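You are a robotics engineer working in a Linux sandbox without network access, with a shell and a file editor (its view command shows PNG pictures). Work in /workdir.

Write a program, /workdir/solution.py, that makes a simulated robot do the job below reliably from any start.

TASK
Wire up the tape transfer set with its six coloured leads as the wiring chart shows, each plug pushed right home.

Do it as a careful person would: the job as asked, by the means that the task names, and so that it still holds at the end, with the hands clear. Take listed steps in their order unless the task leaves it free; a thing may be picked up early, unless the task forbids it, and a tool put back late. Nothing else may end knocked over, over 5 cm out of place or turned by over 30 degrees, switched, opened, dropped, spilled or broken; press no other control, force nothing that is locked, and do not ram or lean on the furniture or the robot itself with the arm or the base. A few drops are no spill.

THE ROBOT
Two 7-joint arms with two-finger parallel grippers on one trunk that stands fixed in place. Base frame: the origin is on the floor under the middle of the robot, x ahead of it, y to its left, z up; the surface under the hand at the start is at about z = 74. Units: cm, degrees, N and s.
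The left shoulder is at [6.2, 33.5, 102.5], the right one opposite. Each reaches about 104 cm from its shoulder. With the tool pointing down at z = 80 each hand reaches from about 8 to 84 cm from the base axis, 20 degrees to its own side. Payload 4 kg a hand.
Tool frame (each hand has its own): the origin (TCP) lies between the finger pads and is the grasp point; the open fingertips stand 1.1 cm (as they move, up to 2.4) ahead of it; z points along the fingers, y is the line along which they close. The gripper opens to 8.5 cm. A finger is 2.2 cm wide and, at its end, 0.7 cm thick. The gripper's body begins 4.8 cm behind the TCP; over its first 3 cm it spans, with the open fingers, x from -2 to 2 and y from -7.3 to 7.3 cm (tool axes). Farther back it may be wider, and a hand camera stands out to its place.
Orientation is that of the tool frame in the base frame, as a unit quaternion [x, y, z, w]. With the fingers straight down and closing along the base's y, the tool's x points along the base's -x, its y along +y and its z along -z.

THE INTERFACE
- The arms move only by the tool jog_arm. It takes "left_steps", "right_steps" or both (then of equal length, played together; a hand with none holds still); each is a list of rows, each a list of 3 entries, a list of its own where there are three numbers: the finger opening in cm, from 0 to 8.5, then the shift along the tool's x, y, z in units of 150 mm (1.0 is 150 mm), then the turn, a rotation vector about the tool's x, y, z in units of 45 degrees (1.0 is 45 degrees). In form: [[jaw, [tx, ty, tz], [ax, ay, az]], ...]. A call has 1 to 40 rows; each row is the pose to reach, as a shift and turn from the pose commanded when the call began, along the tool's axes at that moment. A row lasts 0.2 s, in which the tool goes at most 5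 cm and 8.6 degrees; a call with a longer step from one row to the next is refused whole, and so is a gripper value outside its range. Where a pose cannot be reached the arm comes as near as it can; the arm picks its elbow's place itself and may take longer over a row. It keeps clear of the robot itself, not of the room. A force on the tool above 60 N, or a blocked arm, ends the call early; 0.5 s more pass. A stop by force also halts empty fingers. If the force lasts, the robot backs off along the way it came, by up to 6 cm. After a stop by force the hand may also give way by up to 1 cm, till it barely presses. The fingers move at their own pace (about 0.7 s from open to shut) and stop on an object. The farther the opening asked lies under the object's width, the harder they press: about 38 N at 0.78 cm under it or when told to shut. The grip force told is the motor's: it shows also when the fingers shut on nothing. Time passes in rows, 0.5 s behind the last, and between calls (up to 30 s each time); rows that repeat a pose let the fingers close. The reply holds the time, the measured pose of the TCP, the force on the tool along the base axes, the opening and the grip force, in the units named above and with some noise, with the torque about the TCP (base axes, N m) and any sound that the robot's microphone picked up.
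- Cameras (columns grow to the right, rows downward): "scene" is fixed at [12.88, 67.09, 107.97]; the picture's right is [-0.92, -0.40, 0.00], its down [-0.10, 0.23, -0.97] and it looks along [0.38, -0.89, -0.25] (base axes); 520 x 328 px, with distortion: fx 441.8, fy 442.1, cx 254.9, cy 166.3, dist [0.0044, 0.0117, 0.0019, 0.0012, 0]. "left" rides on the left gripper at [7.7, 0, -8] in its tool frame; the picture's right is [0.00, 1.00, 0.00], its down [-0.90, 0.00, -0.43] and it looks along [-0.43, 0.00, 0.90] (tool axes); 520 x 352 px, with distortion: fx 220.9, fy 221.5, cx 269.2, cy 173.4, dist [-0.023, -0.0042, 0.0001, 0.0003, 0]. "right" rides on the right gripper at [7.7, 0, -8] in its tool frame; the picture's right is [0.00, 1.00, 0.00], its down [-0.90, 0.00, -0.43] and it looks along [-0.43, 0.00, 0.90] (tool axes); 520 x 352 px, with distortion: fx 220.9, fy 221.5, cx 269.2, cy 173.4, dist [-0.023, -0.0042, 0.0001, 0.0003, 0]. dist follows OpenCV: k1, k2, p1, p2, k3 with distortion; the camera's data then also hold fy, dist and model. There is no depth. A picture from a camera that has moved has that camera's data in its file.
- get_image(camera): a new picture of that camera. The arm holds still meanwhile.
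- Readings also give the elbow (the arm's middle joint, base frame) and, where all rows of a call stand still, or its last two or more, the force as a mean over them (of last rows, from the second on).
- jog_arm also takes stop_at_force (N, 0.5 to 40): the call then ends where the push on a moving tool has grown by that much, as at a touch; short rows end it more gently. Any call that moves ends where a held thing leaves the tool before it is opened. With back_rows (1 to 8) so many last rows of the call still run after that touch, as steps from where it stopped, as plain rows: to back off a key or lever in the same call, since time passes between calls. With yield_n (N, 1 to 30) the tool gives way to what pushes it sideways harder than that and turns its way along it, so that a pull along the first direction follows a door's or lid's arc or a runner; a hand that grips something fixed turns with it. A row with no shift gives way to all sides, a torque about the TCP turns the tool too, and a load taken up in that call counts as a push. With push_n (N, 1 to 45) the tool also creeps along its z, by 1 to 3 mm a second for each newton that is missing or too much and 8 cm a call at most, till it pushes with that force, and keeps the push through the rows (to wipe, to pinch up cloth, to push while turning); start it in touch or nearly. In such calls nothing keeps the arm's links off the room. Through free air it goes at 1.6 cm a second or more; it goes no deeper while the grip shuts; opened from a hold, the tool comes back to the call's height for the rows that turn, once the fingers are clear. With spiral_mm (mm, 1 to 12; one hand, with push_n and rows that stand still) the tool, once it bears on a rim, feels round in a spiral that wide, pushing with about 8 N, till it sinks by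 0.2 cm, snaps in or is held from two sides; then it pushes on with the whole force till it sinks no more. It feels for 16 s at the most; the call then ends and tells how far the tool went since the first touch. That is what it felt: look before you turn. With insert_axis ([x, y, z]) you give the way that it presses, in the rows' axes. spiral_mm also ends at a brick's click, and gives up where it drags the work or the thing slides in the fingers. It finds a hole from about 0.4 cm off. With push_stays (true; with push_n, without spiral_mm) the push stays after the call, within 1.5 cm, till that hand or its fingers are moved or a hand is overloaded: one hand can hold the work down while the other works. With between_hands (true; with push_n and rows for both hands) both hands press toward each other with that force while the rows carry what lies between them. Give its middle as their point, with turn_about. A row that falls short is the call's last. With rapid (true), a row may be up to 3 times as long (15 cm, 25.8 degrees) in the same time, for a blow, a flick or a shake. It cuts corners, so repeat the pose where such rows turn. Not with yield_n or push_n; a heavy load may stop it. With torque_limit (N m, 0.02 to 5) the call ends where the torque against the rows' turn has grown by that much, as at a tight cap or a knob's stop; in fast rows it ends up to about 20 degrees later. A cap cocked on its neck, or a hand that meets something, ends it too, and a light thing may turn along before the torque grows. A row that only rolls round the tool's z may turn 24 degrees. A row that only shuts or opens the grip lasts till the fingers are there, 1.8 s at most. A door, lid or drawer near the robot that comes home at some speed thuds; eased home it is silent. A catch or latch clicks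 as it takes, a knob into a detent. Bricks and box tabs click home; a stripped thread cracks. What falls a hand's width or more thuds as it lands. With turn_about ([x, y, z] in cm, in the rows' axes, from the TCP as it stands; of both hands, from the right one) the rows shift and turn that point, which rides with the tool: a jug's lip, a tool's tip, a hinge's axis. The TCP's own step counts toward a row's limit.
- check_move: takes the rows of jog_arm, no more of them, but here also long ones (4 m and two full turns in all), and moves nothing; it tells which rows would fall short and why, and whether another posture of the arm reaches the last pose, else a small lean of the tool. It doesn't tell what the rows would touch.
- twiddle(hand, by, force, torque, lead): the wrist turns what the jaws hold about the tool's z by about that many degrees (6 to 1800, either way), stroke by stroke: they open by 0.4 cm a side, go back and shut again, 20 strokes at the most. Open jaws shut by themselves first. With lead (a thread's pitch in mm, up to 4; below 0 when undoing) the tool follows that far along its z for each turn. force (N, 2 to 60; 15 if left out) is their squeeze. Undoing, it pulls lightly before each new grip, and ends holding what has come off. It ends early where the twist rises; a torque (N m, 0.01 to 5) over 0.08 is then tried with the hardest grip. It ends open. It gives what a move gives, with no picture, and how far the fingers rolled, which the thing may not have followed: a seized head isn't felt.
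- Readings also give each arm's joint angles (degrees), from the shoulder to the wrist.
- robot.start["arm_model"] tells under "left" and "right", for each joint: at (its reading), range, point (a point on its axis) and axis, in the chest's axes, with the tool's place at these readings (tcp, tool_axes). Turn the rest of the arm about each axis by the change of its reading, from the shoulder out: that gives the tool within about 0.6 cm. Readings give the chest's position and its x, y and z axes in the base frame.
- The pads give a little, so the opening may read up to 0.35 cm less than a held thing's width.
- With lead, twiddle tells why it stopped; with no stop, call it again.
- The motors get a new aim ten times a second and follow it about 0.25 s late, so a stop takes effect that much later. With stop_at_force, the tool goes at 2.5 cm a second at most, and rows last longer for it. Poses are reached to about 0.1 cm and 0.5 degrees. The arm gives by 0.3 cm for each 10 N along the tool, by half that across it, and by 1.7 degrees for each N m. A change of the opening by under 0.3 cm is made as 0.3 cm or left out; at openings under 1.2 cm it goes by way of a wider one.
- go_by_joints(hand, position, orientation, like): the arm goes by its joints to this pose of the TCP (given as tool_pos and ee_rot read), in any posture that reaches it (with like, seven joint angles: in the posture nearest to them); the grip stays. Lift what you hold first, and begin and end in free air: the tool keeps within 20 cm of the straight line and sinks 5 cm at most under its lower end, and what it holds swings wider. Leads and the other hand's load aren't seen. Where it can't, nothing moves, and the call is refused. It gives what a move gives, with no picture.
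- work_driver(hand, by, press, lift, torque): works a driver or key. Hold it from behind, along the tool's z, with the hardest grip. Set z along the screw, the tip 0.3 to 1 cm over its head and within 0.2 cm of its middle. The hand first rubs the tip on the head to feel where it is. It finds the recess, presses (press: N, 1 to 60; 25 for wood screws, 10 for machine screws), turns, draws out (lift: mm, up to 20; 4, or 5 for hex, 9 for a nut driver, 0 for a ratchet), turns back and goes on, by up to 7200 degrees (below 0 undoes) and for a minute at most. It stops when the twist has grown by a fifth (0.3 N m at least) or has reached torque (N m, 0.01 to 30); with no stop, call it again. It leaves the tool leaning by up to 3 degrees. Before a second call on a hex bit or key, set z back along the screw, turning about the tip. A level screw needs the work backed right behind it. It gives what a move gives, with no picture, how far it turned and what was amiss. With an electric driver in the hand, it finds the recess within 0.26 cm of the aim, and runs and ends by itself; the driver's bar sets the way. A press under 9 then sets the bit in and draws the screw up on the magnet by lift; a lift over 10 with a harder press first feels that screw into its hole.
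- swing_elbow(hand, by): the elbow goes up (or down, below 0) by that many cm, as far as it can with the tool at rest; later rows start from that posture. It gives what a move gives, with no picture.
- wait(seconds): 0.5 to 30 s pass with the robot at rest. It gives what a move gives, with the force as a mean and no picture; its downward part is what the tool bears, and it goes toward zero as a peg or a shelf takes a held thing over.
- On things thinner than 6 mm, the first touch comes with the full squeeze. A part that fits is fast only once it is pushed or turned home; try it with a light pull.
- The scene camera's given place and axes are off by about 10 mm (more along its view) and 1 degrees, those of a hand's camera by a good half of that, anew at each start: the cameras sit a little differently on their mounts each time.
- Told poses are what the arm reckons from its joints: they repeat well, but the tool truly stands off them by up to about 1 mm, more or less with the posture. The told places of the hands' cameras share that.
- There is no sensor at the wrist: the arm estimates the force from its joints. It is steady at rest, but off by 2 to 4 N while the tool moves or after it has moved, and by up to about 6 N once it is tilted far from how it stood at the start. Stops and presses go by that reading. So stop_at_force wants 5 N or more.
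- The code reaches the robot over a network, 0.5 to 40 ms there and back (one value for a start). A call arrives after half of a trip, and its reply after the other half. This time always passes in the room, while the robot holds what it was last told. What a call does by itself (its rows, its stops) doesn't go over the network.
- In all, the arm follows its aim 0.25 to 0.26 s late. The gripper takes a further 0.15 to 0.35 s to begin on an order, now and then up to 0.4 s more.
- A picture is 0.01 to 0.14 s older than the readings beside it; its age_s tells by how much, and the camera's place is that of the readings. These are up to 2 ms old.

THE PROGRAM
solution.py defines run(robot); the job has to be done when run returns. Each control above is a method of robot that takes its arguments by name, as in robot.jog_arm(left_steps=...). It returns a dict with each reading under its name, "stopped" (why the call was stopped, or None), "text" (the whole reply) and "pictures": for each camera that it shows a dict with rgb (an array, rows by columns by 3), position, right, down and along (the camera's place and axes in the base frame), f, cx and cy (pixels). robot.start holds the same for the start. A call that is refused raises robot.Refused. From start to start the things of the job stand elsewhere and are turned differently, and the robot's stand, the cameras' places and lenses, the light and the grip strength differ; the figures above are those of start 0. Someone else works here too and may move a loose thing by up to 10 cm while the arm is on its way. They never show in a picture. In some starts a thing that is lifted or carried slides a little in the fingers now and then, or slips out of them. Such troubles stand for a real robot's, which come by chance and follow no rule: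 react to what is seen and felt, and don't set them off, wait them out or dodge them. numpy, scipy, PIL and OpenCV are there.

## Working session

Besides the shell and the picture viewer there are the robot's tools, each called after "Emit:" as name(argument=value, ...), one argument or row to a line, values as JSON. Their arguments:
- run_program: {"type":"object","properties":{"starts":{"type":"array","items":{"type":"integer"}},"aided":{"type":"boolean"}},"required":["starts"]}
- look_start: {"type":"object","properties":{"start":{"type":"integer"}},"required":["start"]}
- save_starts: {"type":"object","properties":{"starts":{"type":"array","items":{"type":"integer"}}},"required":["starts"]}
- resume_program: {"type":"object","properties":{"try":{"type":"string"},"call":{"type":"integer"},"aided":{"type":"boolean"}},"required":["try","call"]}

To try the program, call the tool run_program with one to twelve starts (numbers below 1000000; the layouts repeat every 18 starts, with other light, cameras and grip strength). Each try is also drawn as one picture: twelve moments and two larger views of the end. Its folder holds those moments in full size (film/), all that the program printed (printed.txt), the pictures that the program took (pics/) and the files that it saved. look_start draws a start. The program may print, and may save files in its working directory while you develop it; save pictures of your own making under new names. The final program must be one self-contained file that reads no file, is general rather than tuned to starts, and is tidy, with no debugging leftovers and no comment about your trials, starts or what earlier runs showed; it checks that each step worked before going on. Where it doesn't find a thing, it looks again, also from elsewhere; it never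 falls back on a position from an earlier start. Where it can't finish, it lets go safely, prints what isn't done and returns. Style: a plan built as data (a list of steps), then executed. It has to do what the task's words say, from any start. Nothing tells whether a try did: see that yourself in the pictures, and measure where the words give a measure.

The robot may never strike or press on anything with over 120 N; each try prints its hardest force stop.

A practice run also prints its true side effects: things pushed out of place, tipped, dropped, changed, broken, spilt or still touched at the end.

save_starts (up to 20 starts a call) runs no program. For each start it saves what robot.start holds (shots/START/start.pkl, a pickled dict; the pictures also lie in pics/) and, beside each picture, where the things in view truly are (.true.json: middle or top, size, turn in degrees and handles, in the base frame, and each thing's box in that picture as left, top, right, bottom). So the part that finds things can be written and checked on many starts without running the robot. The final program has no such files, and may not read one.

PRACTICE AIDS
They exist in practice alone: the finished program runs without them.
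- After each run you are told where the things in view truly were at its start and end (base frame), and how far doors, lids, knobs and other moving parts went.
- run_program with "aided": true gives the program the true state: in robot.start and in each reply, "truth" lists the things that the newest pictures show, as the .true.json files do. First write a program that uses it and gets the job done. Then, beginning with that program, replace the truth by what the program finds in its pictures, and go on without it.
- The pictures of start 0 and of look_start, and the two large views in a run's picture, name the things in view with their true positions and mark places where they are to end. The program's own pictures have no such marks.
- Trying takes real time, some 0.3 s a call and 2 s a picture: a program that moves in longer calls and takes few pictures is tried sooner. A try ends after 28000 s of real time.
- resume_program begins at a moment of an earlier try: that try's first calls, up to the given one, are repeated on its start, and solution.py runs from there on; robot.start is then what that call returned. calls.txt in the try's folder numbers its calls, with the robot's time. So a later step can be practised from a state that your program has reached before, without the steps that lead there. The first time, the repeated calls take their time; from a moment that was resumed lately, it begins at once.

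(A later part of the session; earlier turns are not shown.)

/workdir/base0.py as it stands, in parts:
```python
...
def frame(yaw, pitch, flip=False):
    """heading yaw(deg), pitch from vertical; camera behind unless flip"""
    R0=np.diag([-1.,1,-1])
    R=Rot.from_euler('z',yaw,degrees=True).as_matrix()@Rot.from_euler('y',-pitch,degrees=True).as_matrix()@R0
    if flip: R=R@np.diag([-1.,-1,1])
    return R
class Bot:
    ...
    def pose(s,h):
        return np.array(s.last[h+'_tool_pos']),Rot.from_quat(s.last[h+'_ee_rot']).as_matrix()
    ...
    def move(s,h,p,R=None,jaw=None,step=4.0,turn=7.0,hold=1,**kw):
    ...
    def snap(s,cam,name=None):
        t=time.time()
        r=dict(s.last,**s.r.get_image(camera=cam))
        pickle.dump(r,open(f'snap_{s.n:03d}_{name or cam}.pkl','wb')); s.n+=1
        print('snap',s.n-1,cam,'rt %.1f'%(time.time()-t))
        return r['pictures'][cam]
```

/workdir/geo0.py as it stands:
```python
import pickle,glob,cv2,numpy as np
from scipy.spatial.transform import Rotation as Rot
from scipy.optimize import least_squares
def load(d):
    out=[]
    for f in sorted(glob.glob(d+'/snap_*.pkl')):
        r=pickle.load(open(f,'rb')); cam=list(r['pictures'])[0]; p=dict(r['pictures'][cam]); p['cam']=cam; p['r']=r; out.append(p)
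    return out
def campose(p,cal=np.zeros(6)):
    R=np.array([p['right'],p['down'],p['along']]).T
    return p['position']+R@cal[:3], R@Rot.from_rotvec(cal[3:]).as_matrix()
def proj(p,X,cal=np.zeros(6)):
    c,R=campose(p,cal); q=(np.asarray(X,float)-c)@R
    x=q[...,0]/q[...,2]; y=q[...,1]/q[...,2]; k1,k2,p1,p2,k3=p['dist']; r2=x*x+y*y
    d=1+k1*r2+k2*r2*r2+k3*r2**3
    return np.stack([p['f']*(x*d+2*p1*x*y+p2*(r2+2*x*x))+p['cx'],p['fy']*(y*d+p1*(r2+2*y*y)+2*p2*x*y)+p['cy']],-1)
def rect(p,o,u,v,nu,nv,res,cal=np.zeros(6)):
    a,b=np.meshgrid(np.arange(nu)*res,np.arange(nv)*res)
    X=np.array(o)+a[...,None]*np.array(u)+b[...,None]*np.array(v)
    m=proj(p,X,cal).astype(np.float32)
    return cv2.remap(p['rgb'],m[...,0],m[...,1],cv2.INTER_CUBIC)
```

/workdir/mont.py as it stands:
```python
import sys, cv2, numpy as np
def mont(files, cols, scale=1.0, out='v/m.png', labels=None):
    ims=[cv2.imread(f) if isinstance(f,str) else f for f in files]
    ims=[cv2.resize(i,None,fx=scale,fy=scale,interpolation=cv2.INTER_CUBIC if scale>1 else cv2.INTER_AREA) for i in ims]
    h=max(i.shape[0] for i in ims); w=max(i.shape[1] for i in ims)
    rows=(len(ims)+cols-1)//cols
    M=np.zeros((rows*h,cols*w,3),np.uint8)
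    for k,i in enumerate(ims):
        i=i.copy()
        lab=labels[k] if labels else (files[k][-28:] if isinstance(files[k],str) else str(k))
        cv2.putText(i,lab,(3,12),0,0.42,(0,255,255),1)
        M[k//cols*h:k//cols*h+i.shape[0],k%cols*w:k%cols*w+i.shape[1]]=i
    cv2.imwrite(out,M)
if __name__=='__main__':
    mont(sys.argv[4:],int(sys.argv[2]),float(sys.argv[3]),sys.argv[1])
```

View /workdir/v/a.png

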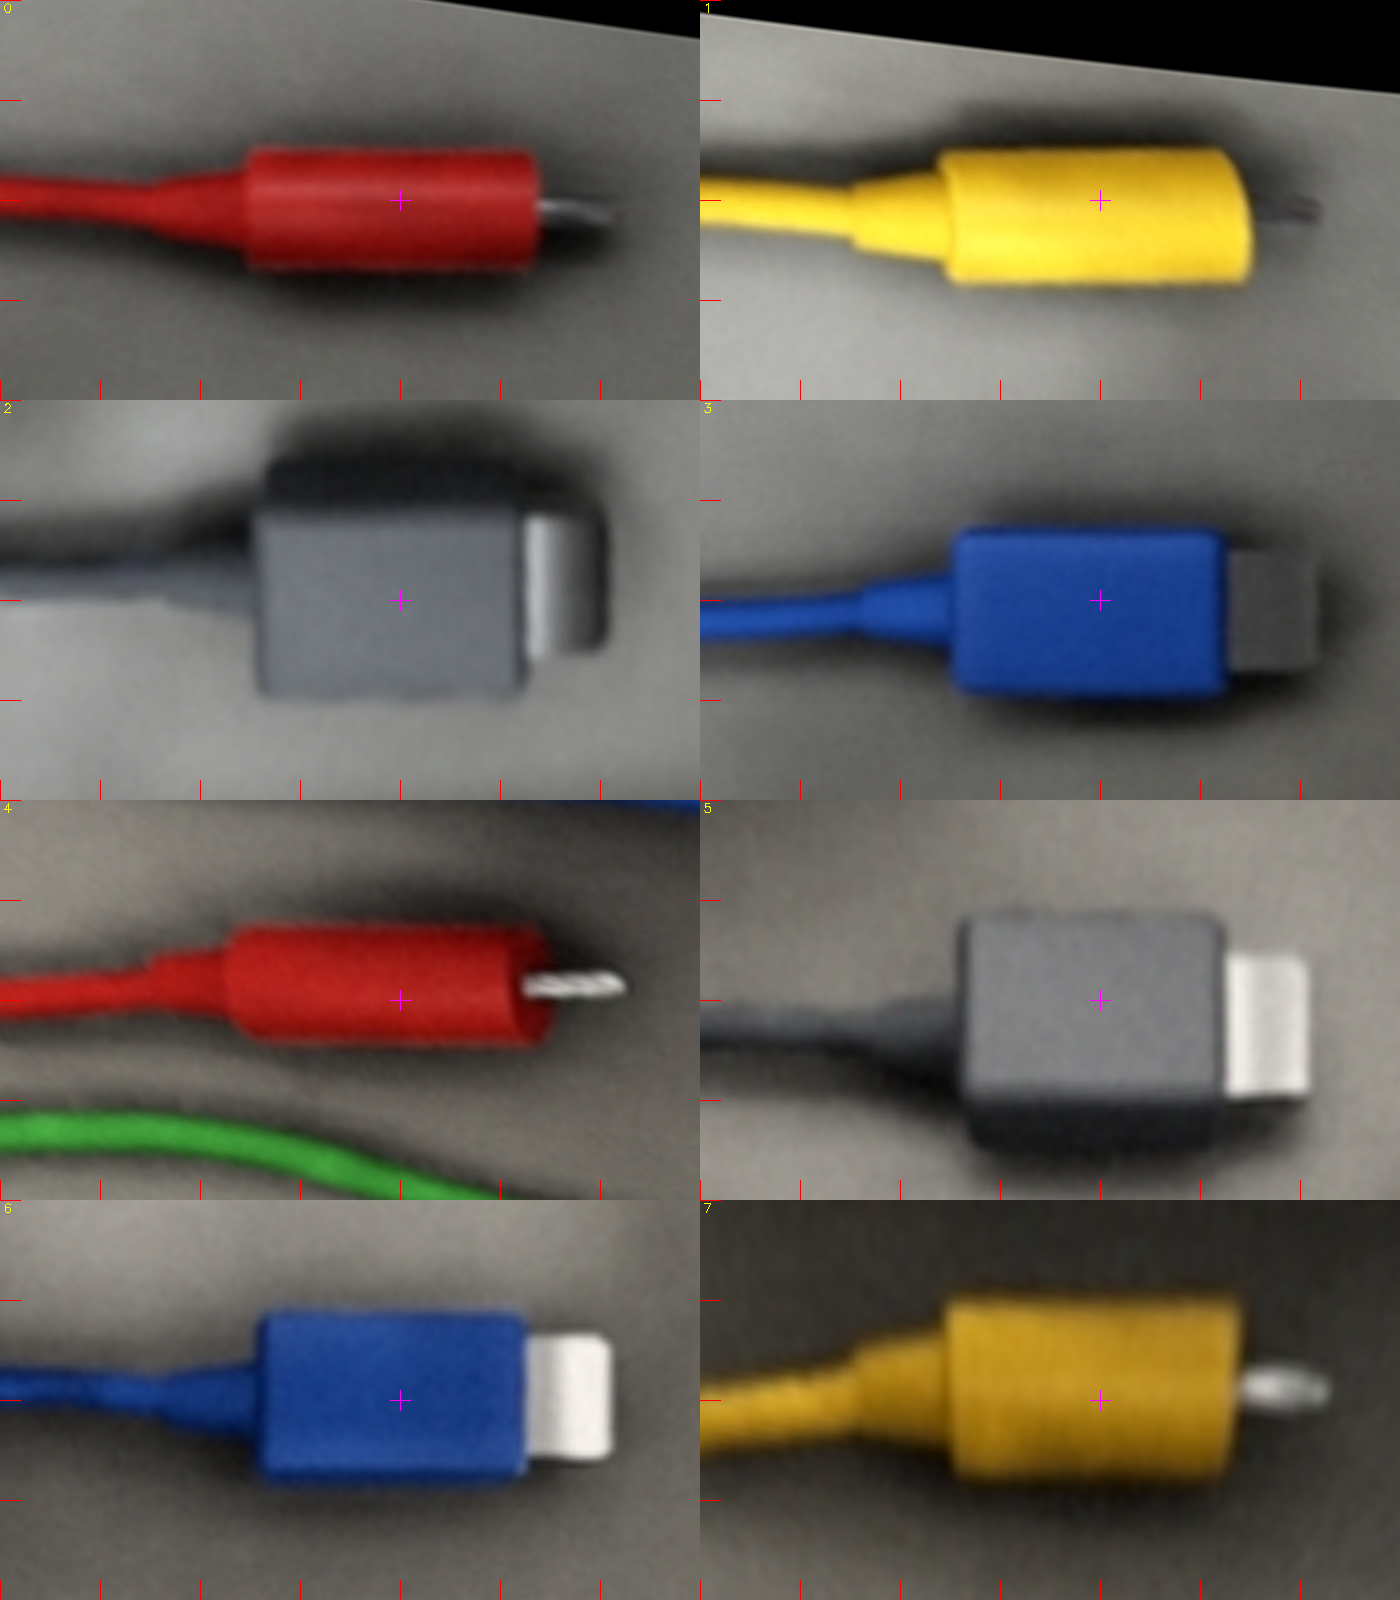

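```bash
cd /workdir; cat base0.py > solution.py; cat >> solution.py <<'E'
def truth(b,name):
    return [t for t in b.last['truth'] if t['name']==name]
def show(b,tag,name):
    print(tag,[(t['centre'],t.get('yaw'),t.get('tilt')) for t in truth(b,name)])
def extra(r): print('   TEXT',[l for l in r['text'].split('\n') if not l.startswith(('left_','right_','chest','time_s'))], r['left_ft_torque'], r['left_gripper_force'])
def run(robot):
    b=Bot(robot)
    h='left'
    b.move('right',[40,-45,100],frame(0,0))
    b.move(h,[42,20,80],frame(0,0),jaw=0,hold=3)
    extra(b.move(h,[42,20,75],frame(0,0),step=0.3,stop_at_force=6))
    b.move(h,[42,20,80],frame(0,0),jaw=2.5,hold=3)
    extra(b.move(h,[42,20,75],frame(0,0),step=0.3,stop_at_force=6))
    b.move(h,[42,20,84],frame(0,0))
    th=20
    c=np.array([39.1,14.1,74.6]); yaw=98
    R=frame(yaw,th); u=np.array([np.cos(np.radians(yaw)),np.sin(np.radians(yaw)),0])
    tip=c-0.1*u; tip[2]=74.12+1.1*np.sin(np.radians(th))
    tcp=tip-2.35*R[:,2]
    b.move(h,tcp+[0,0,5],R,jaw=2.6); b.snap(h)
    b.move(h,tcp,R,step=1.0); b.snap(h)
    extra(b.move(h,tcp,R,jaw=0,hold=4)); b.snap(h); show(b,'grip','yellow plug')
    p,Q=b.pose(h); loc=Q.T@(c-p)
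    b.move(h,tcp+[0,0,6],R,step=1.5); b.snap(h); show(b,'lift','yellow plug'); b.snap('scene')
    R=frame(0,th); S=np.array([51.62,8.03,77.96])
    b.move(h,S+[-7,0,2]-R@loc,R,step=2); b.snap(h); show(b,'front','yellow plug'); b.snap('scene')
    b.move(h,S+[-3,0,0]-R@loc,R,step=1); b.snap(h); show(b,'near','yellow plug'); b.snap('scene')
    for d in (2.5,2.3,2.1,1.9,1.7,1.5,1.3,1.1,0.9):
        r=b.move(h,S+[-d,0,0]-R@loc,R,step=0.2,hold=2); extra(r)
        if abs(r['left_force'][0])>30: break
    b.snap(h); show(b,'in','yellow plug'); b.snap('scene')
    p,R=b.pose(h)
    extra(b.move(h,p-[0.2,0,0],R,step=0.2,hold=2))
    p,R=b.pose(h)
    extra(b.move(h,p,R,jaw=2.2,hold=4))
    b.move(h,p-5*R[:,2],R,step=1.5); b.snap(h); show(b,'free','yellow plug'); b.snap('scene')
    b.move(h,[42,-8,105],frame(0,0),jaw=8.5); b.snap(h); show(b,'free','yellow plug'); b.snap('scene')
E
```

```text
(no output)
```

Emit:
run_program(
  starts=[0],
  aided=true,
)

```text
start 0: the program ran to its end; ended at 48 s after 40 calls; force stops 0; side effects: none; picture: runs/004_start0/film.png
truly, at the start (base frame, cm): yellow lead middle [42.8, -9.7, 74.4]; yellow plug middle [39.1, 14.1, 74.6], turned 8.0 degrees; yellow plug middle [46.4, -33.6, 74.6], turned -171.0 degrees; white lead middle [21.2, -18.5, 74.3]; white plug middle [20.3, 5.6, 74.6], turned 2.0 degrees; white plug middle [21.9, -42.6, 74.6], turned -178.0 degrees; red lead middle [30.6, -13.1, 74.3]; red plug middle [26.9, 10.8, 74.6], turned 9.0 degrees; red plug middle [34.0, -37.0, 74.6], turned -171.0 degrees; grey lead middle [42.6, -19.6, 74.3]; grey plug middle [44.4, 4.5, 74.5], turned -4.0 degrees; grey plug middle [40.9, -43.6, 74.5], turned 176.0 degrees; green lead middle [31.0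, -32.4, 74.2]; green plug middle [27.2, -8.4, 74.5], turned 15.0 degrees; green plug middle [33.4, -56.7, 74.5], turned -175.0 degrees; blue lead middle [36.8, -20.4, 74.2]
truly, at the end (base frame, cm): yellow lead middle [42.3, -9.5, 75.0]; yellow plug middle [49.9, 8.1, 77.9], turned -90.0 degrees; yellow plug middle [46.1, -32.6, 74.6], turned -167.0 degrees; white lead middle [21.2, -18.5, 74.3]; white plug middle [20.3, 5.6, 74.6], turned 2.0 degrees; white plug middle [21.9, -42.6, 74.6], turned -178.0 degrees; red lead middle [30.6, -13.1, 74.3]; red plug middle [26.9, 10.8, 74.6], turned 9.0 degrees; red plug middle [34.0, -37.0, 74.6], turned -171.0 degrees; grey lead middle [42.6, -19.6, 74.3]; grey plug middle [44.4, 4.5, 74.5], turned -4.0 degrees; grey plug middle [40.9, -43.6, 74.5], turned 176.0 degrees; green lead middle [31.0, -32.4, 74.2]; green plug middle [27.2, -8.4, 74.5], turned 15.0 degrees; green plug middle [33.4, -56.7, 74.5], turned -175.0 degrees; blue lead middle [36.8, -20.4, 74.2]
3, 106.7] stop None pics [] t 34.5 rt 1.8
   TEXT ["left joints allow a turn about the tool's z of: [90.0, -360.0]"] [0.1, 0.03, 0.06] 38.3
move left [49.19  8.04 80.13] err [-0.35  0.02  0.  ] [0.21 0.66 0.15] F [-19.1, 0.5, 2.3] w 1.15 J [37.2, 36.5, -0.1, 112.6, 38.1, 19.4, 107.7] stop None pics [] t 36.0 rt 2.5
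   TEXT ["left joints allow a turn about the tool's z of: [90.0, -360.0]"] [0.01, -0.01, 0.0] 37.4
move left [49.39  8.04 80.13] err [-0.45  0.05 -0.12] [ 0.4   0.77 -0.28] F [-26.5, 0.5, 3.3] w 1.15 J [38.0, 36.7, 1.2, 112.4, 35.6, 19.1, 110.5] stop None pics [] t 37.6 rt 2.4
   TEXT ["left joints allow a turn about the tool's z of: [90.0, -360.0]"] [0.12, 0.25, 0.17] 38.2
move left [49.59  8.04 80.13] err [-0.19  0.04 -0.17] [-0.25  0.3   0.07] F [-28.3, 0.9, 0.8] w 1.15 J [37.9, 36.9, 1.7, 112.4, 36.0, 18.0, 110.0] stop None pics [] t 39.3 rt 2.1
   TEXT ["left joints allow a turn about the tool's z of: [90.0, -360.0]"] [0.13, 0.3, 0.09] 36.9
move left [49.79  8.04 80.13] err [-0.11  0.04 -0.15] [-0.09  0.08 -0.13] F [-30.7, 3.1, 0.3] w 1.15 J [37.9, 37.0, 1.8, 112.1, 36.3, 17.9, 110.1] stop None pics [] t 40.8 rt 2.2
   TEXT ["left joints allow a turn about the tool's z of: [90.0, -360.0]"] [-0.21, 0.21, 0.03] 37.8
snap 9 left rt 0.4
in [([49.9, 8.1, 77.9], -90.0, 93), ([46.1, -32.6, 74.6], -167.0, 90)]
snap 10 scene rt 0.4
move left [49.48  8.08 79.98] err [0.19 0.   0.  ] [-0.   -0.23  0.  ] F [-26.6, 2.8, -1.0] w 1.15 J [38.3, 37.0, 2.2, 112.3, 36.5, 17.7, 109.8] stop None pics [] t 42.2 rt 1.3
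   TEXT ["left joints allow a turn about the tool's z of: [90.0, -360.0]"] [-0.15, 0.18, 0.01] 37.9
move left [49.67  8.08 79.98] err [ 0.   -0.01  0.  ] [-0.02  0.11  0.11] F [-1.4, -0.1, 0.5] w 2.15 J [38.2, 36.9, 2.0, 112.3, 36.6, 17.8, 109.5] stop None pics [] t 44.6 rt 1.9
   TEXT ["left joints allow a turn about the tool's z of: [100.0, -360.0]"] [-0.14, -0.31, -0.17] 0.2
move left [47.95  8.09 84.67] err [ 1.41 -0.13  0.54] [-0.36 -2.11  0.05] F [-1.4, 1.2, -0.7] w 2.15 J [37.7, 30.2, -0.3, 112.5, 35.8, 23.1, 110.6] stop None pics [] t 46.1 rt 0.9
snap 11 left rt 0.6
free [([49.9, 8.1, 77.9], -90.0, 93), ([46.1, -32.6, 74.6], -167.0, 90)]
snap 12 scene rt 0.4
move left [ 42  -8 105] err [ 0.   -0.01  0.02] [-0.11 -0.11  0.23] F [-1.0, 0.7, 1.0] w 8.51 J [39.8, 34.7, -18.2, 59.2, 10.3, 87.4, 124.5] stop None pics [] t 48.4 rt 1.3
snap 13 left rt 0.4
free [([49.9, 8.1, 77.9], -90.0, 93), ([46.1, -32.6, 74.6], -167.0, 90)]
snap 14 scene rt 0.3
```

```bash
cd /workdir; sed -e 's/ J \[[^]]*\]//; s/ pics \[\]//; s/"left joints allow[^"]*"//' runs/004_start0/printed.txt | grep -v ^snap; python3 mont.py v/a.png 3 1 $(ls runs/004_start0/pics/*.png | sed -n '4,$p')
```

```text
move right [ 40 -45 100] err [-0.06  0.04  0.01] [ 0.11 -0.34 -0.11] F [-0.7, -1.3, -0.4] w 8.51 stop None t 1.3 rt 1.0
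move left [42 20 80] err [0.04 0.   0.01] [ 0.11 -0.23 -0.11] F [0.0, 0.0, 1.8] w 0.0 stop None t 4.3 rt 2.5
move left [42 20 75] err [-0.01  0.    1.41] [-0.11  0.23 -0.11] F [-1.9, -0.6, 2.3] w 0.0 stop stopped in row 14 (left hand): the force on the tool changed by as much as was asked; the commanded pose now lies on the row's line, as far along as the tool got t 7.6 rt 2.9
   TEXT [, "stopped in row 14 (left hand): the force on the tool changed by as much as was asked; the commanded pose now lies on the row's line, as far along as the tool got"] [-0.07, -0.22, -0.04] 30.5
move left [42 20 80] err [-0.08 -0.02 -0.02] [ 0.23 -0.23 -0.11] F [-0.2, -0.4, 0.0] w 2.48 stop None t 9.0 rt 1.1
move left [42 20 75] err [-0.03 -0.01  1.42] [0.   0.34 0.46] F [-0.1, -0.8, 1.5] w 2.48 stop stopped in row 14 (left hand): the force on the tool changed by as much as was asked; the commanded pose now lies on the row's line, as far along as the tool got t 12.3 rt 2.4
   TEXT [, "stopped in row 14 (left hand): the force on the tool changed by as much as was asked; the commanded pose now lies on the row's line, as far along as the tool got"] [0.1, -0.07, 0.02] 0.1
move left [42 20 84] err [ 0.02  0.04 -0.04] [-0.34 -0.34 -0.11] F [-2.4, 0.1, 1.4] w 2.48 stop None t 13.5 rt 0.8
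move left [39.23 13.21 81.7 ] err [ 0.01 -0.03 -0.03] [ 0.08 -0.1   0.05] F [-0.5, 0.9, 1.5] w 2.48 stop None t 17.2 rt 2.8
move left [39.23 13.21 76.7 ] err [-0.03  0.05  0.03] [ 0.09 -0.08 -0.03] F [0.5, 0.0, 2.6] w 2.48 stop None t 19.0 rt 1.1
move left [39.23 13.21 76.7 ] err [ 0.   -0.03  0.07] [-0.1   0.41 -0.1 ] F [-0.1, 1.0, 2.1] w 1.15 stop None t 20.6 rt 1.7
   TEXT [] [-0.15, -0.02, -0.02] 37.8
grip [([39.1, 14.1, 74.6], 8.0, 90), ([46.4, -33.6, 74.6], -171.0, 90)]
move left [39.23 13.21 82.7 ] err [-0.07 -0.05 -0.03] [ 0.09 -0.08 -0.03] F [0.1, -0.9, 0.2] w 1.15 stop None t 22.1 rt 3.2
lift [([39.0, 14.1, 80.5], 8.0, 90), ([46.3, -33.0, 74.6], -171.0, 90)]
move left [43.69  8.04 82.13] err [ 0.04  0.06 -0.03] [ 0.09 -0.28  0.13] F [-1.4, 0.6, 0.8] w 1.15 stop None t 25.7 rt 9.1
front [([44.6, 8.1, 79.9], -89.0, 90), ([46.0, -32.7, 74.6], -167.0, 90)]
move left [47.69  8.04 80.13] err [ 0.01 -0.01  0.01] [-0.07  0.19 -0.25] F [-2.3, -1.2, 0.8] w 1.15 stop None t 27.6 rt 3.1
near [([48.6, 8.1, 77.9], -90.0, 90), ([46.1, -32.7, 74.6], -167.0, 90)]
move left [48.19  8.04 80.13] err [-0.05 -0.05 -0.03] [-0.04  0.19  0.23] F [-0.6, -0.5, 0.8] w 1.15 stop None t 29.2 rt 2.7
   TEXT [] [-0.05, -0.26, 0.04] 37.7
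move left [48.39  8.04 80.13] err [-0.01  0.03 -0.04] [ 0.04 -0.04 -0.23] F [-3.0, -1.4, -0.3] w 1.15 stop None t 30.5 rt 2.2
   TEXT [] [-0.01, -0.17, 0.07] 38.0
move left [48.59  8.04 80.13] err [-0.17  0.03 -0.03] [ 0.15  0.19 -0.21] F [-4.4, -0.8, -0.2] w 1.15 stop None t 31.8 rt 1.6
   TEXT [] [-0.07, -0.11, 0.08] 37.7
move left [48.79  8.04 80.13] err [-0.18  0.01 -0.03] [-0.15 -0.04  0.21] F [-9.2, -1.1, 1.6] w 1.15 stop None t 33.2 rt 2.1
   TEXT [] [0.02, -0.12, 0.09] 37.3
move left [48.99  8.04 80.13] err [-0.32  0.02 -0.02] [0.09 0.19 0.13] F [-12.3, -0.3, 2.3] w 1.15 stop None t 34.5 rt 1.8
   TEXT [] [0.1, 0.03, 0.06] 38.3
move left [49.19  8.04 80.13] err [-0.35  0.02  0.  ] [0.21 0.66 0.15] F [-19.1, 0.5, 2.3] w 1.15 stop None t 36.0 rt 2.5
   TEXT [] [0.01, -0.01, 0.0] 37.4
move left [49.39  8.04 80.13] err [-0.45  0.05 -0.12] [ 0.4   0.77 -0.28] F [-26.5, 0.5, 3.3] w 1.15 stop None t 37.6 rt 2.4
   TEXT [] [0.12, 0.25, 0.17] 38.2
move left [49.59  8.04 80.13] err [-0.19  0.04 -0.17] [-0.25  0.3   0.07] F [-28.3, 0.9, 0.8] w 1.15 stop None t 39.3 rt 2.1
   TEXT [] [0.13, 0.3, 0.09] 36.9
move left [49.79  8.04 80.13] err [-0.11  0.04 -0.15] [-0.09  0.08 -0.13] F [-30.7, 3.1, 0.3] w 1.15 stop None t 40.8 rt 2.2
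   TEXT [] [-0.21, 0.21, 0.03] 37.8
in [([49.9, 8.1, 77.9], -90.0, 93), ([46.1, -32.6, 74.6], -167.0, 90)]
move left [49.48  8.08 79.98] err [0.19 0.   0.  ] [-0.   -0.23  0.  ] F [-26.6, 2.8, -1.0] w 1.15 stop None t 42.2 rt 1.3
   TEXT [] [-0.15, 0.18, 0.01] 37.9
move left [49.67  8.08 79.98] err [ 0.   -0.01  0.  ] [-0.02  0.11  0.11] F [-1.4, -0.1, 0.5] w 2.15 stop None t 44.6 rt 1.9
   TEXT [] [-0.14, -0.31, -0.17] 0.2
move left [47.95  8.09 84.67] err [ 1.41 -0.13  0.54] [-0.36 -2.11  0.05] F [-1.4, 1.2, -0.7] w 2.15 stop None t 46.1 rt 0.9
free [([49.9, 8.1, 77.9], -90.0, 93), ([46.1, -32.6, 74.6], -167.0, 90)]
move left [ 42  -8 105] err [ 0.   -0.01  0.02] [-0.11 -0.11  0.23] F [-1.0, 0.7, 1.0] w 8.51 stop None t 48.4 rt 1.3
free [([49.9, 8.1, 77.9], -90.0, 93), ([46.1, -32.6, 74.6], -167.0, 90)]
```

View /workdir/v/a.png

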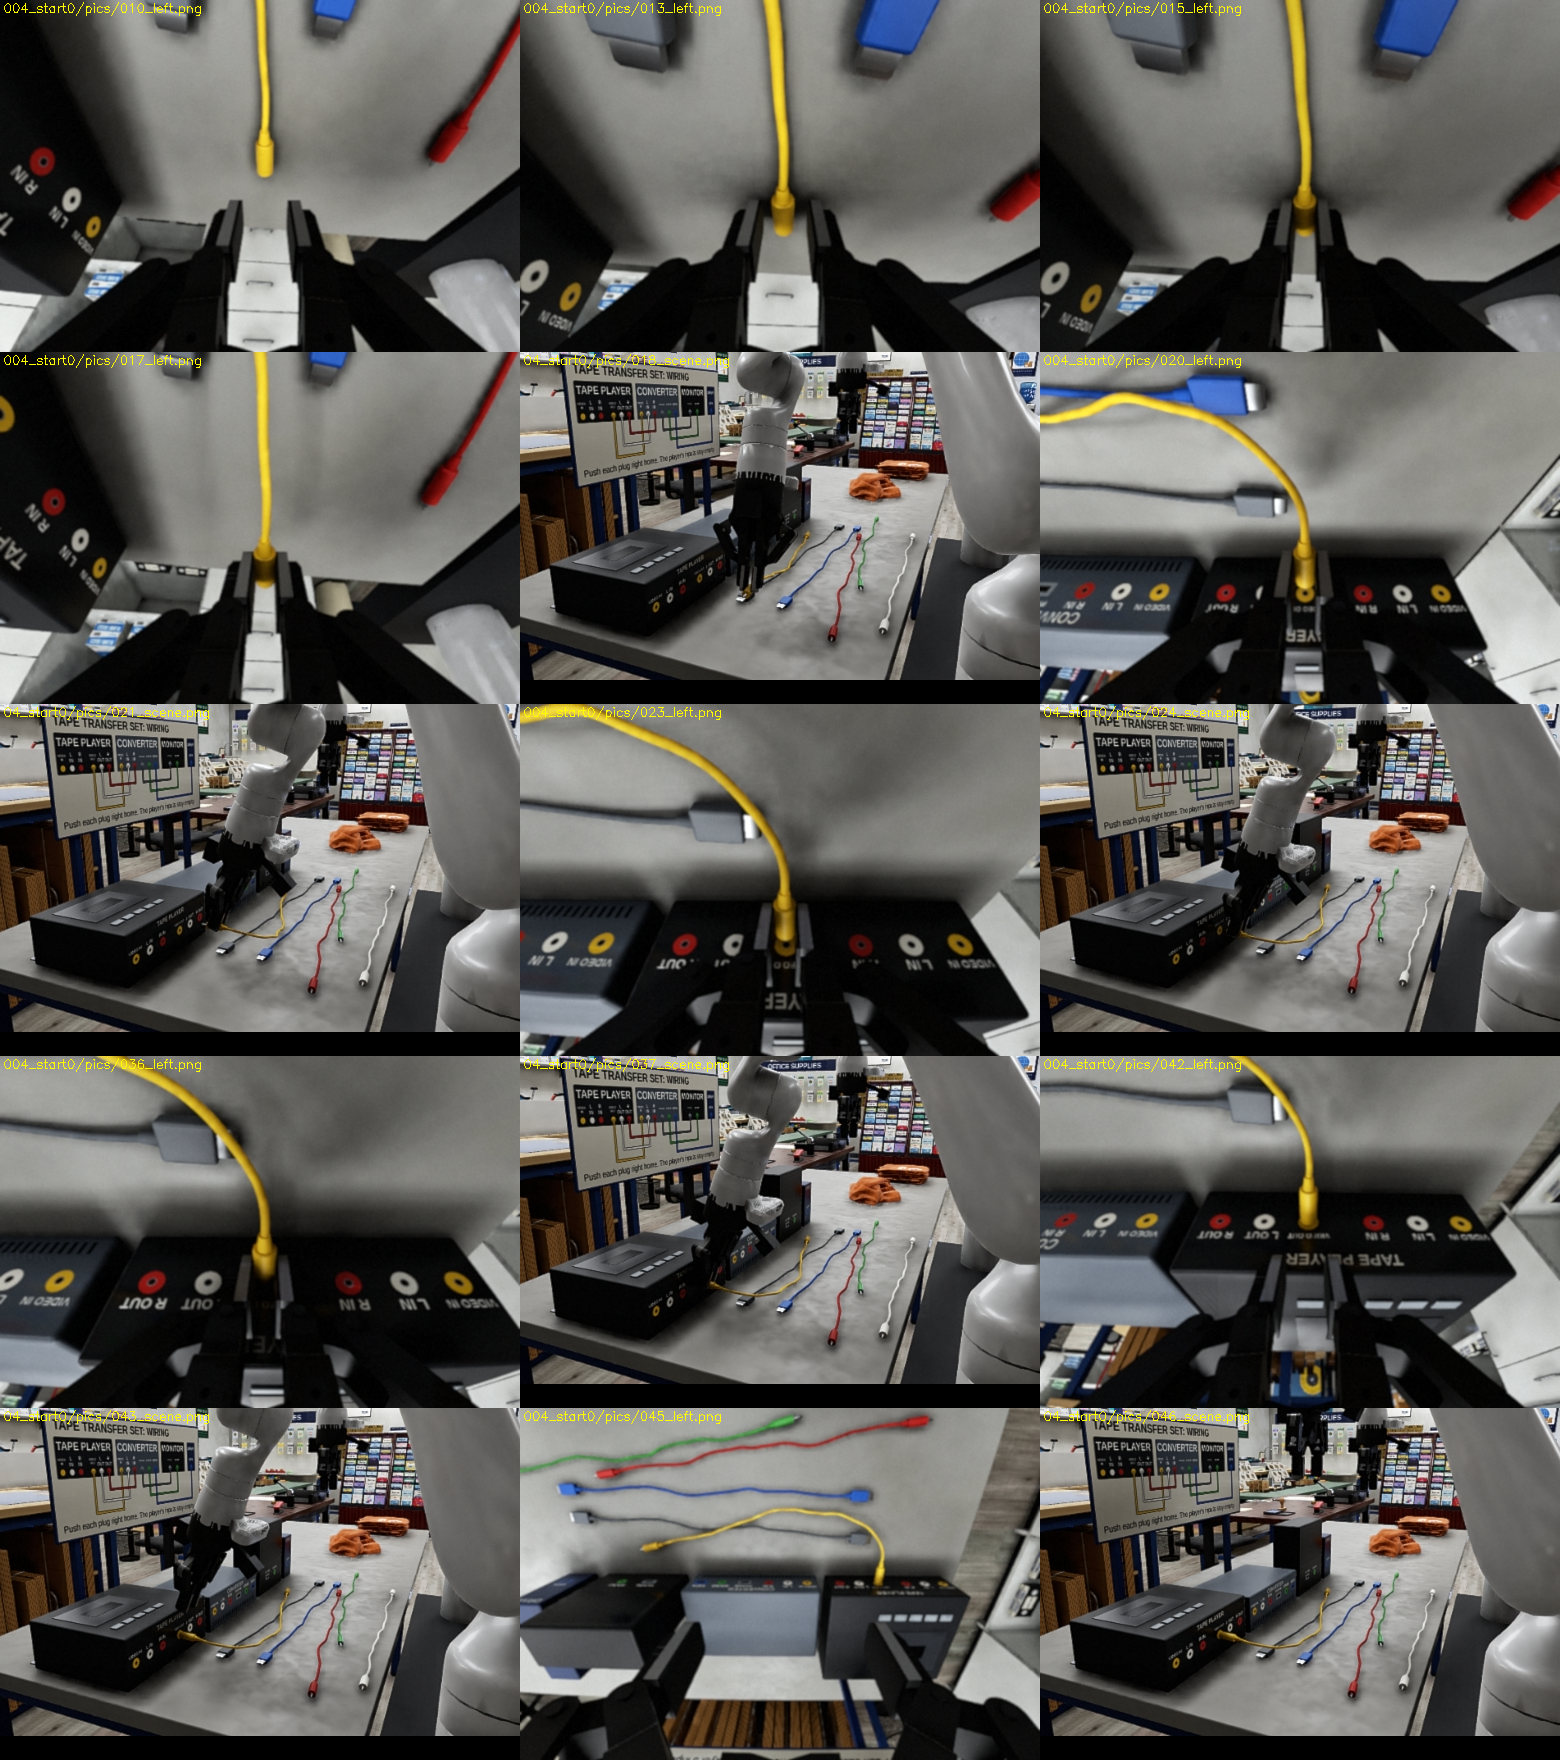

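```bash
cd /workdir; python3 - <<'E'
from geo0 import *
from mont import mont
P=load('runs/004_start0'); z=pickle.load(open('v/ba0.pkl','rb'))
X=z[12:].reshape(-1,3)
ims=[]
for i in (2,3,5,7,9,11):
    p=P[i]; im=cv2.resize(p['rgb'][130:280,170:360,::-1],None,fx=4,fy=4,interpolation=cv2.INTER_CUBIC)
    im=(255*(im/255)**0.7).astype(np.uint8)
    for x in X:
        uv=(proj(p,x,z[:6])-[170,130]+.5)*4-.5
        if abs(uv).max()<2000: cv2.drawMarker(im,tuple(int(round(a)) for a in uv),(255,0,255),0,12)
    ims.append(im); print(i,p['r']['left_tool_pos'],p['position'])
mont(ims,2,1,'v/a.png')
E
```

```text
2 [39.23, 13.18, 76.77] [40.73  3.43 81.72]
3 [39.16, 13.16, 82.67] [40.64  3.4  87.58]
5 [43.73, 8.1, 82.1] [33.82  8.2  86.96]
7 [47.7, 8.03, 80.14] [37.8   8.23 85.12]
9 [49.68, 8.08, 79.98] [39.8   8.25 84.95]
11 [49.36, 7.96, 85.21] [39.25  8.11 89.74]
```

View /workdir/v/a.png

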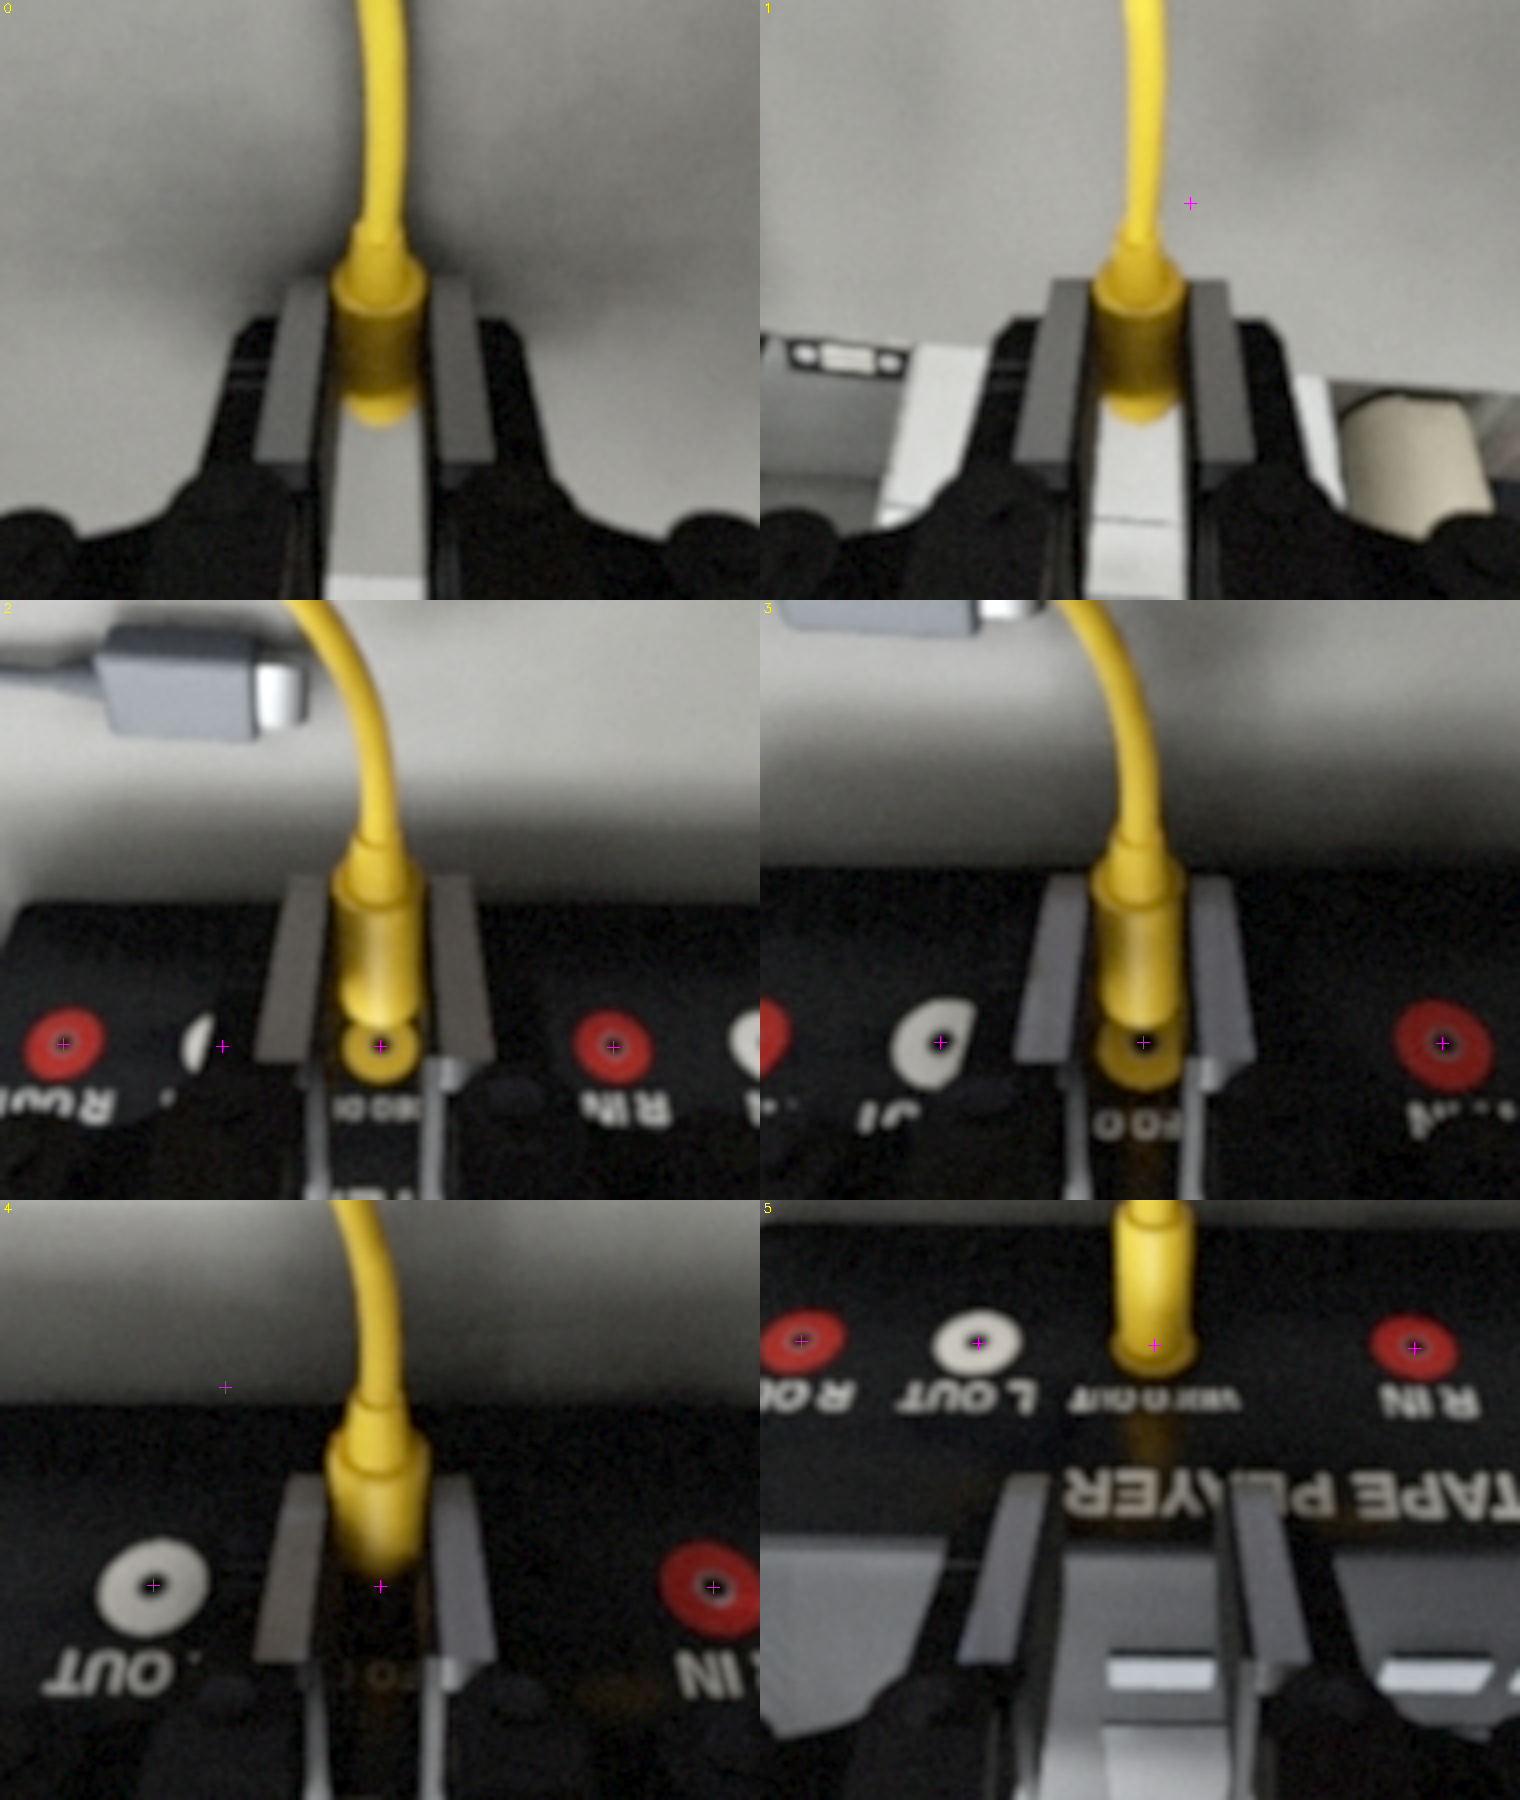

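```bash
cd /workdir; cat > base0.py <<'E'
import numpy as np, pickle, time
from scipy.spatial.transform import Rotation as Rot

def frame(yaw, pitch, flip=False):
    R0=np.diag([-1.,1,-1])
    R=Rot.from_euler('z',yaw,degrees=True).as_matrix()@Rot.from_euler('y',-pitch,degrees=True).as_matrix()@R0
    if flip: R=R@np.diag([-1.,-1,1])
    return R
class Bot:
    def __init__(s,robot):
        s.r=robot; s.last=robot.start; s.n=0
        s.jaw={h:min(8.5,s.last[h+'_width']) for h in('left','right')}
        s.cmd={h:s.pose(h) for h in('left','right')}
        s.watch=None
    def pose(s,h):
        return np.array(s.last[h+'_tool_pos']),Rot.from_quat(s.last[h+'_ee_rot']).as_matrix()
    def rows(s,h,p,R,jaw,step=4.0,turn=7.0,hold=0):
        p0,R0=s.cmd[h]
        d=R0.T@(np.array(p)-p0); w=Rot.from_matrix(R0.T@R).as_rotvec(degrees=True)
        n=max(1,int(np.ceil(max(np.linalg.norm(d)/step,np.linalg.norm(w)/turn))))
        rows=[[jaw,list(d*k/n/15),list(w*k/n/45)] for k in range(1,n+1)]
        return rows+[rows[-1]]*hold
    def move(s,h,p=None,R=None,jaw=None,step=4.0,turn=7.0,hold=1,**kw):
        if R is None: R=s.cmd[h][1]
        if p is None: p=s.cmd[h][0]
        p=np.array(p,float)
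        if jaw is not None: s.jaw[h]=jaw
        rows=s.rows(h,p,R,s.jaw[h],step,turn,hold)
        t=time.time()
        s.last=s.r.jog_arm(**{h+'_steps':rows[:40]},**kw)
        q,Q=s.pose(h)
        s.cmd[h]=(q,Q) if s.last['stopped'] or 'push_n' in kw else (p,R)
        ex=[l for l in s.last['text'].split('\n') if not l.startswith(('left','right','chest','time_s'))]
        tr=[(t['centre'],t.get('yaw'),t.get('tilt')) for t in s.last.get('truth',[]) if t['name']==s.watch]
        tr=sorted(tr,key=lambda t:np.linalg.norm(t[0]-q))[:1]
        print(h[0],q,'err',np.round(q-p,2),np.round(np.degrees(Rot.from_matrix(Q@R.T).as_rotvec()),1),'F',s.last[h+'_force'],'w',s.last[h+'_width'],s.last[h+'_gripper_force'],tr,ex,'t',s.last['time_s'],'rt %.1f'%(time.time()-t))
        return s.last
    def snap(s,cam,name=None):
        r=dict(s.last,**s.r.get_image(camera=cam)); s.last=r
        pickle.dump(r,open(f'snap_{s.n:03d}_{name or cam}.pkl','wb')); s.n+=1
        return r['pictures'][cam]
E
cat base0.py > solution.py; cat >> solution.py <<'E'
def pick(b,h,name,near,th,w):
    t=min([t for t in b.last['truth'] if t['name']==name],key=lambda t:np.linalg.norm(np.array(t['centre'][:2])-near))
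    c=np.array(t['centre']); yaw=t['yaw']+90; b.watch=name
    R=frame(yaw,th); u=np.array([np.cos(np.radians(yaw)),np.sin(np.radians(yaw)),0])
    tip=c-0.3*u; tip[2]=74.08+1.1*np.sin(np.radians(th))
    tcp=tip-2.4*R[:,2]
    b.move(h,tcp+[0,0,5],R,jaw=w+1.2)
    b.move(h,tcp,R,step=1.0)
    b.move(h,tcp,R,jaw=0,hold=4); b.snap(h)
    p,Q=b.pose(h); loc=Q.T@(c-p)
    b.move(h,tcp+[0,0,6],R,step=1.5)
    return loc
def insert(b,h,loc,S,th,w,top=24):
    R=frame(0,th); S=np.array(S)
    b.move(h,S+[-7,0,2]-R@loc,R,step=3)
    b.move(h,S+[-3,0,0]-R@loc,R,step=1); b.snap(h)
    goal=S-R@loc
    for k in range(24):
        p,Q=b.pose(h); c,C=b.cmd[h]
        c=c+[0.2,0,0]; c[1:]+=0.7*(goal-p)[1:]; C=Rot.from_rotvec(0.7*Rot.from_matrix(R@Q.T).as_rotvec()).as_matrix()@C
        r=b.move(h,c,C,hold=1)
        if r[h+'_force'][0]<-top or p[0]>goal[0]-1.1: break
    b.snap(h)
    p,Q=b.pose(h)
    b.move(h,p-[0.1,0,0],R,step=0.4)
    b.move(h,jaw=w+1.0,hold=3); b.snap(h)
    print('from behind')
    tip=S+[-4.4,0,-0.3]; 
    b.move(h,tip-2.4*R[:,2],R,step=1)
    b.move(h,jaw=0.9,hold=3); b.snap(h)
    goal=tip-2.4*R[:,2]
    for k in range(10):
        p,Q=b.pose(h); c,C=b.cmd[h]
        c=c+[0.35,0,0]; c[1:]+=0.7*(goal-p)[1:]; C=Rot.from_rotvec(0.7*Rot.from_matrix(R@Q.T).as_rotvec()).as_matrix()@C
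        r=b.move(h,c,C,hold=1)
        if r[h+'_force'][0]<-42: break
    b.snap(h)
    b.move(h,goal,R,step=0.5)
    b.move(h,jaw=w+1.0,hold=3)
    b.move(h,goal+[1,0,5],R,step=1.5); b.snap(h)
def run(robot):
    b=Bot(robot)
    h='left'
    b.move('right',[40,-50,100],frame(0,0))
    loc=pick(b,h,'yellow plug',[39,14],15,1.2); insert(b,h,loc,[51.62,8.03,77.98],15,1.2)
    b.move(h,[42,0,95],frame(0,0)); b.snap(h)
    loc=pick(b,h,'grey plug',[44,4],15,2.0); insert(b,h,loc,[51.62,-15.59,77.98],15,2.0)
    b.move(h,[42,-8,105],frame(0,0),jaw=8.5); b.snap(h); b.snap('scene')
E
```

```text
(no output)
```

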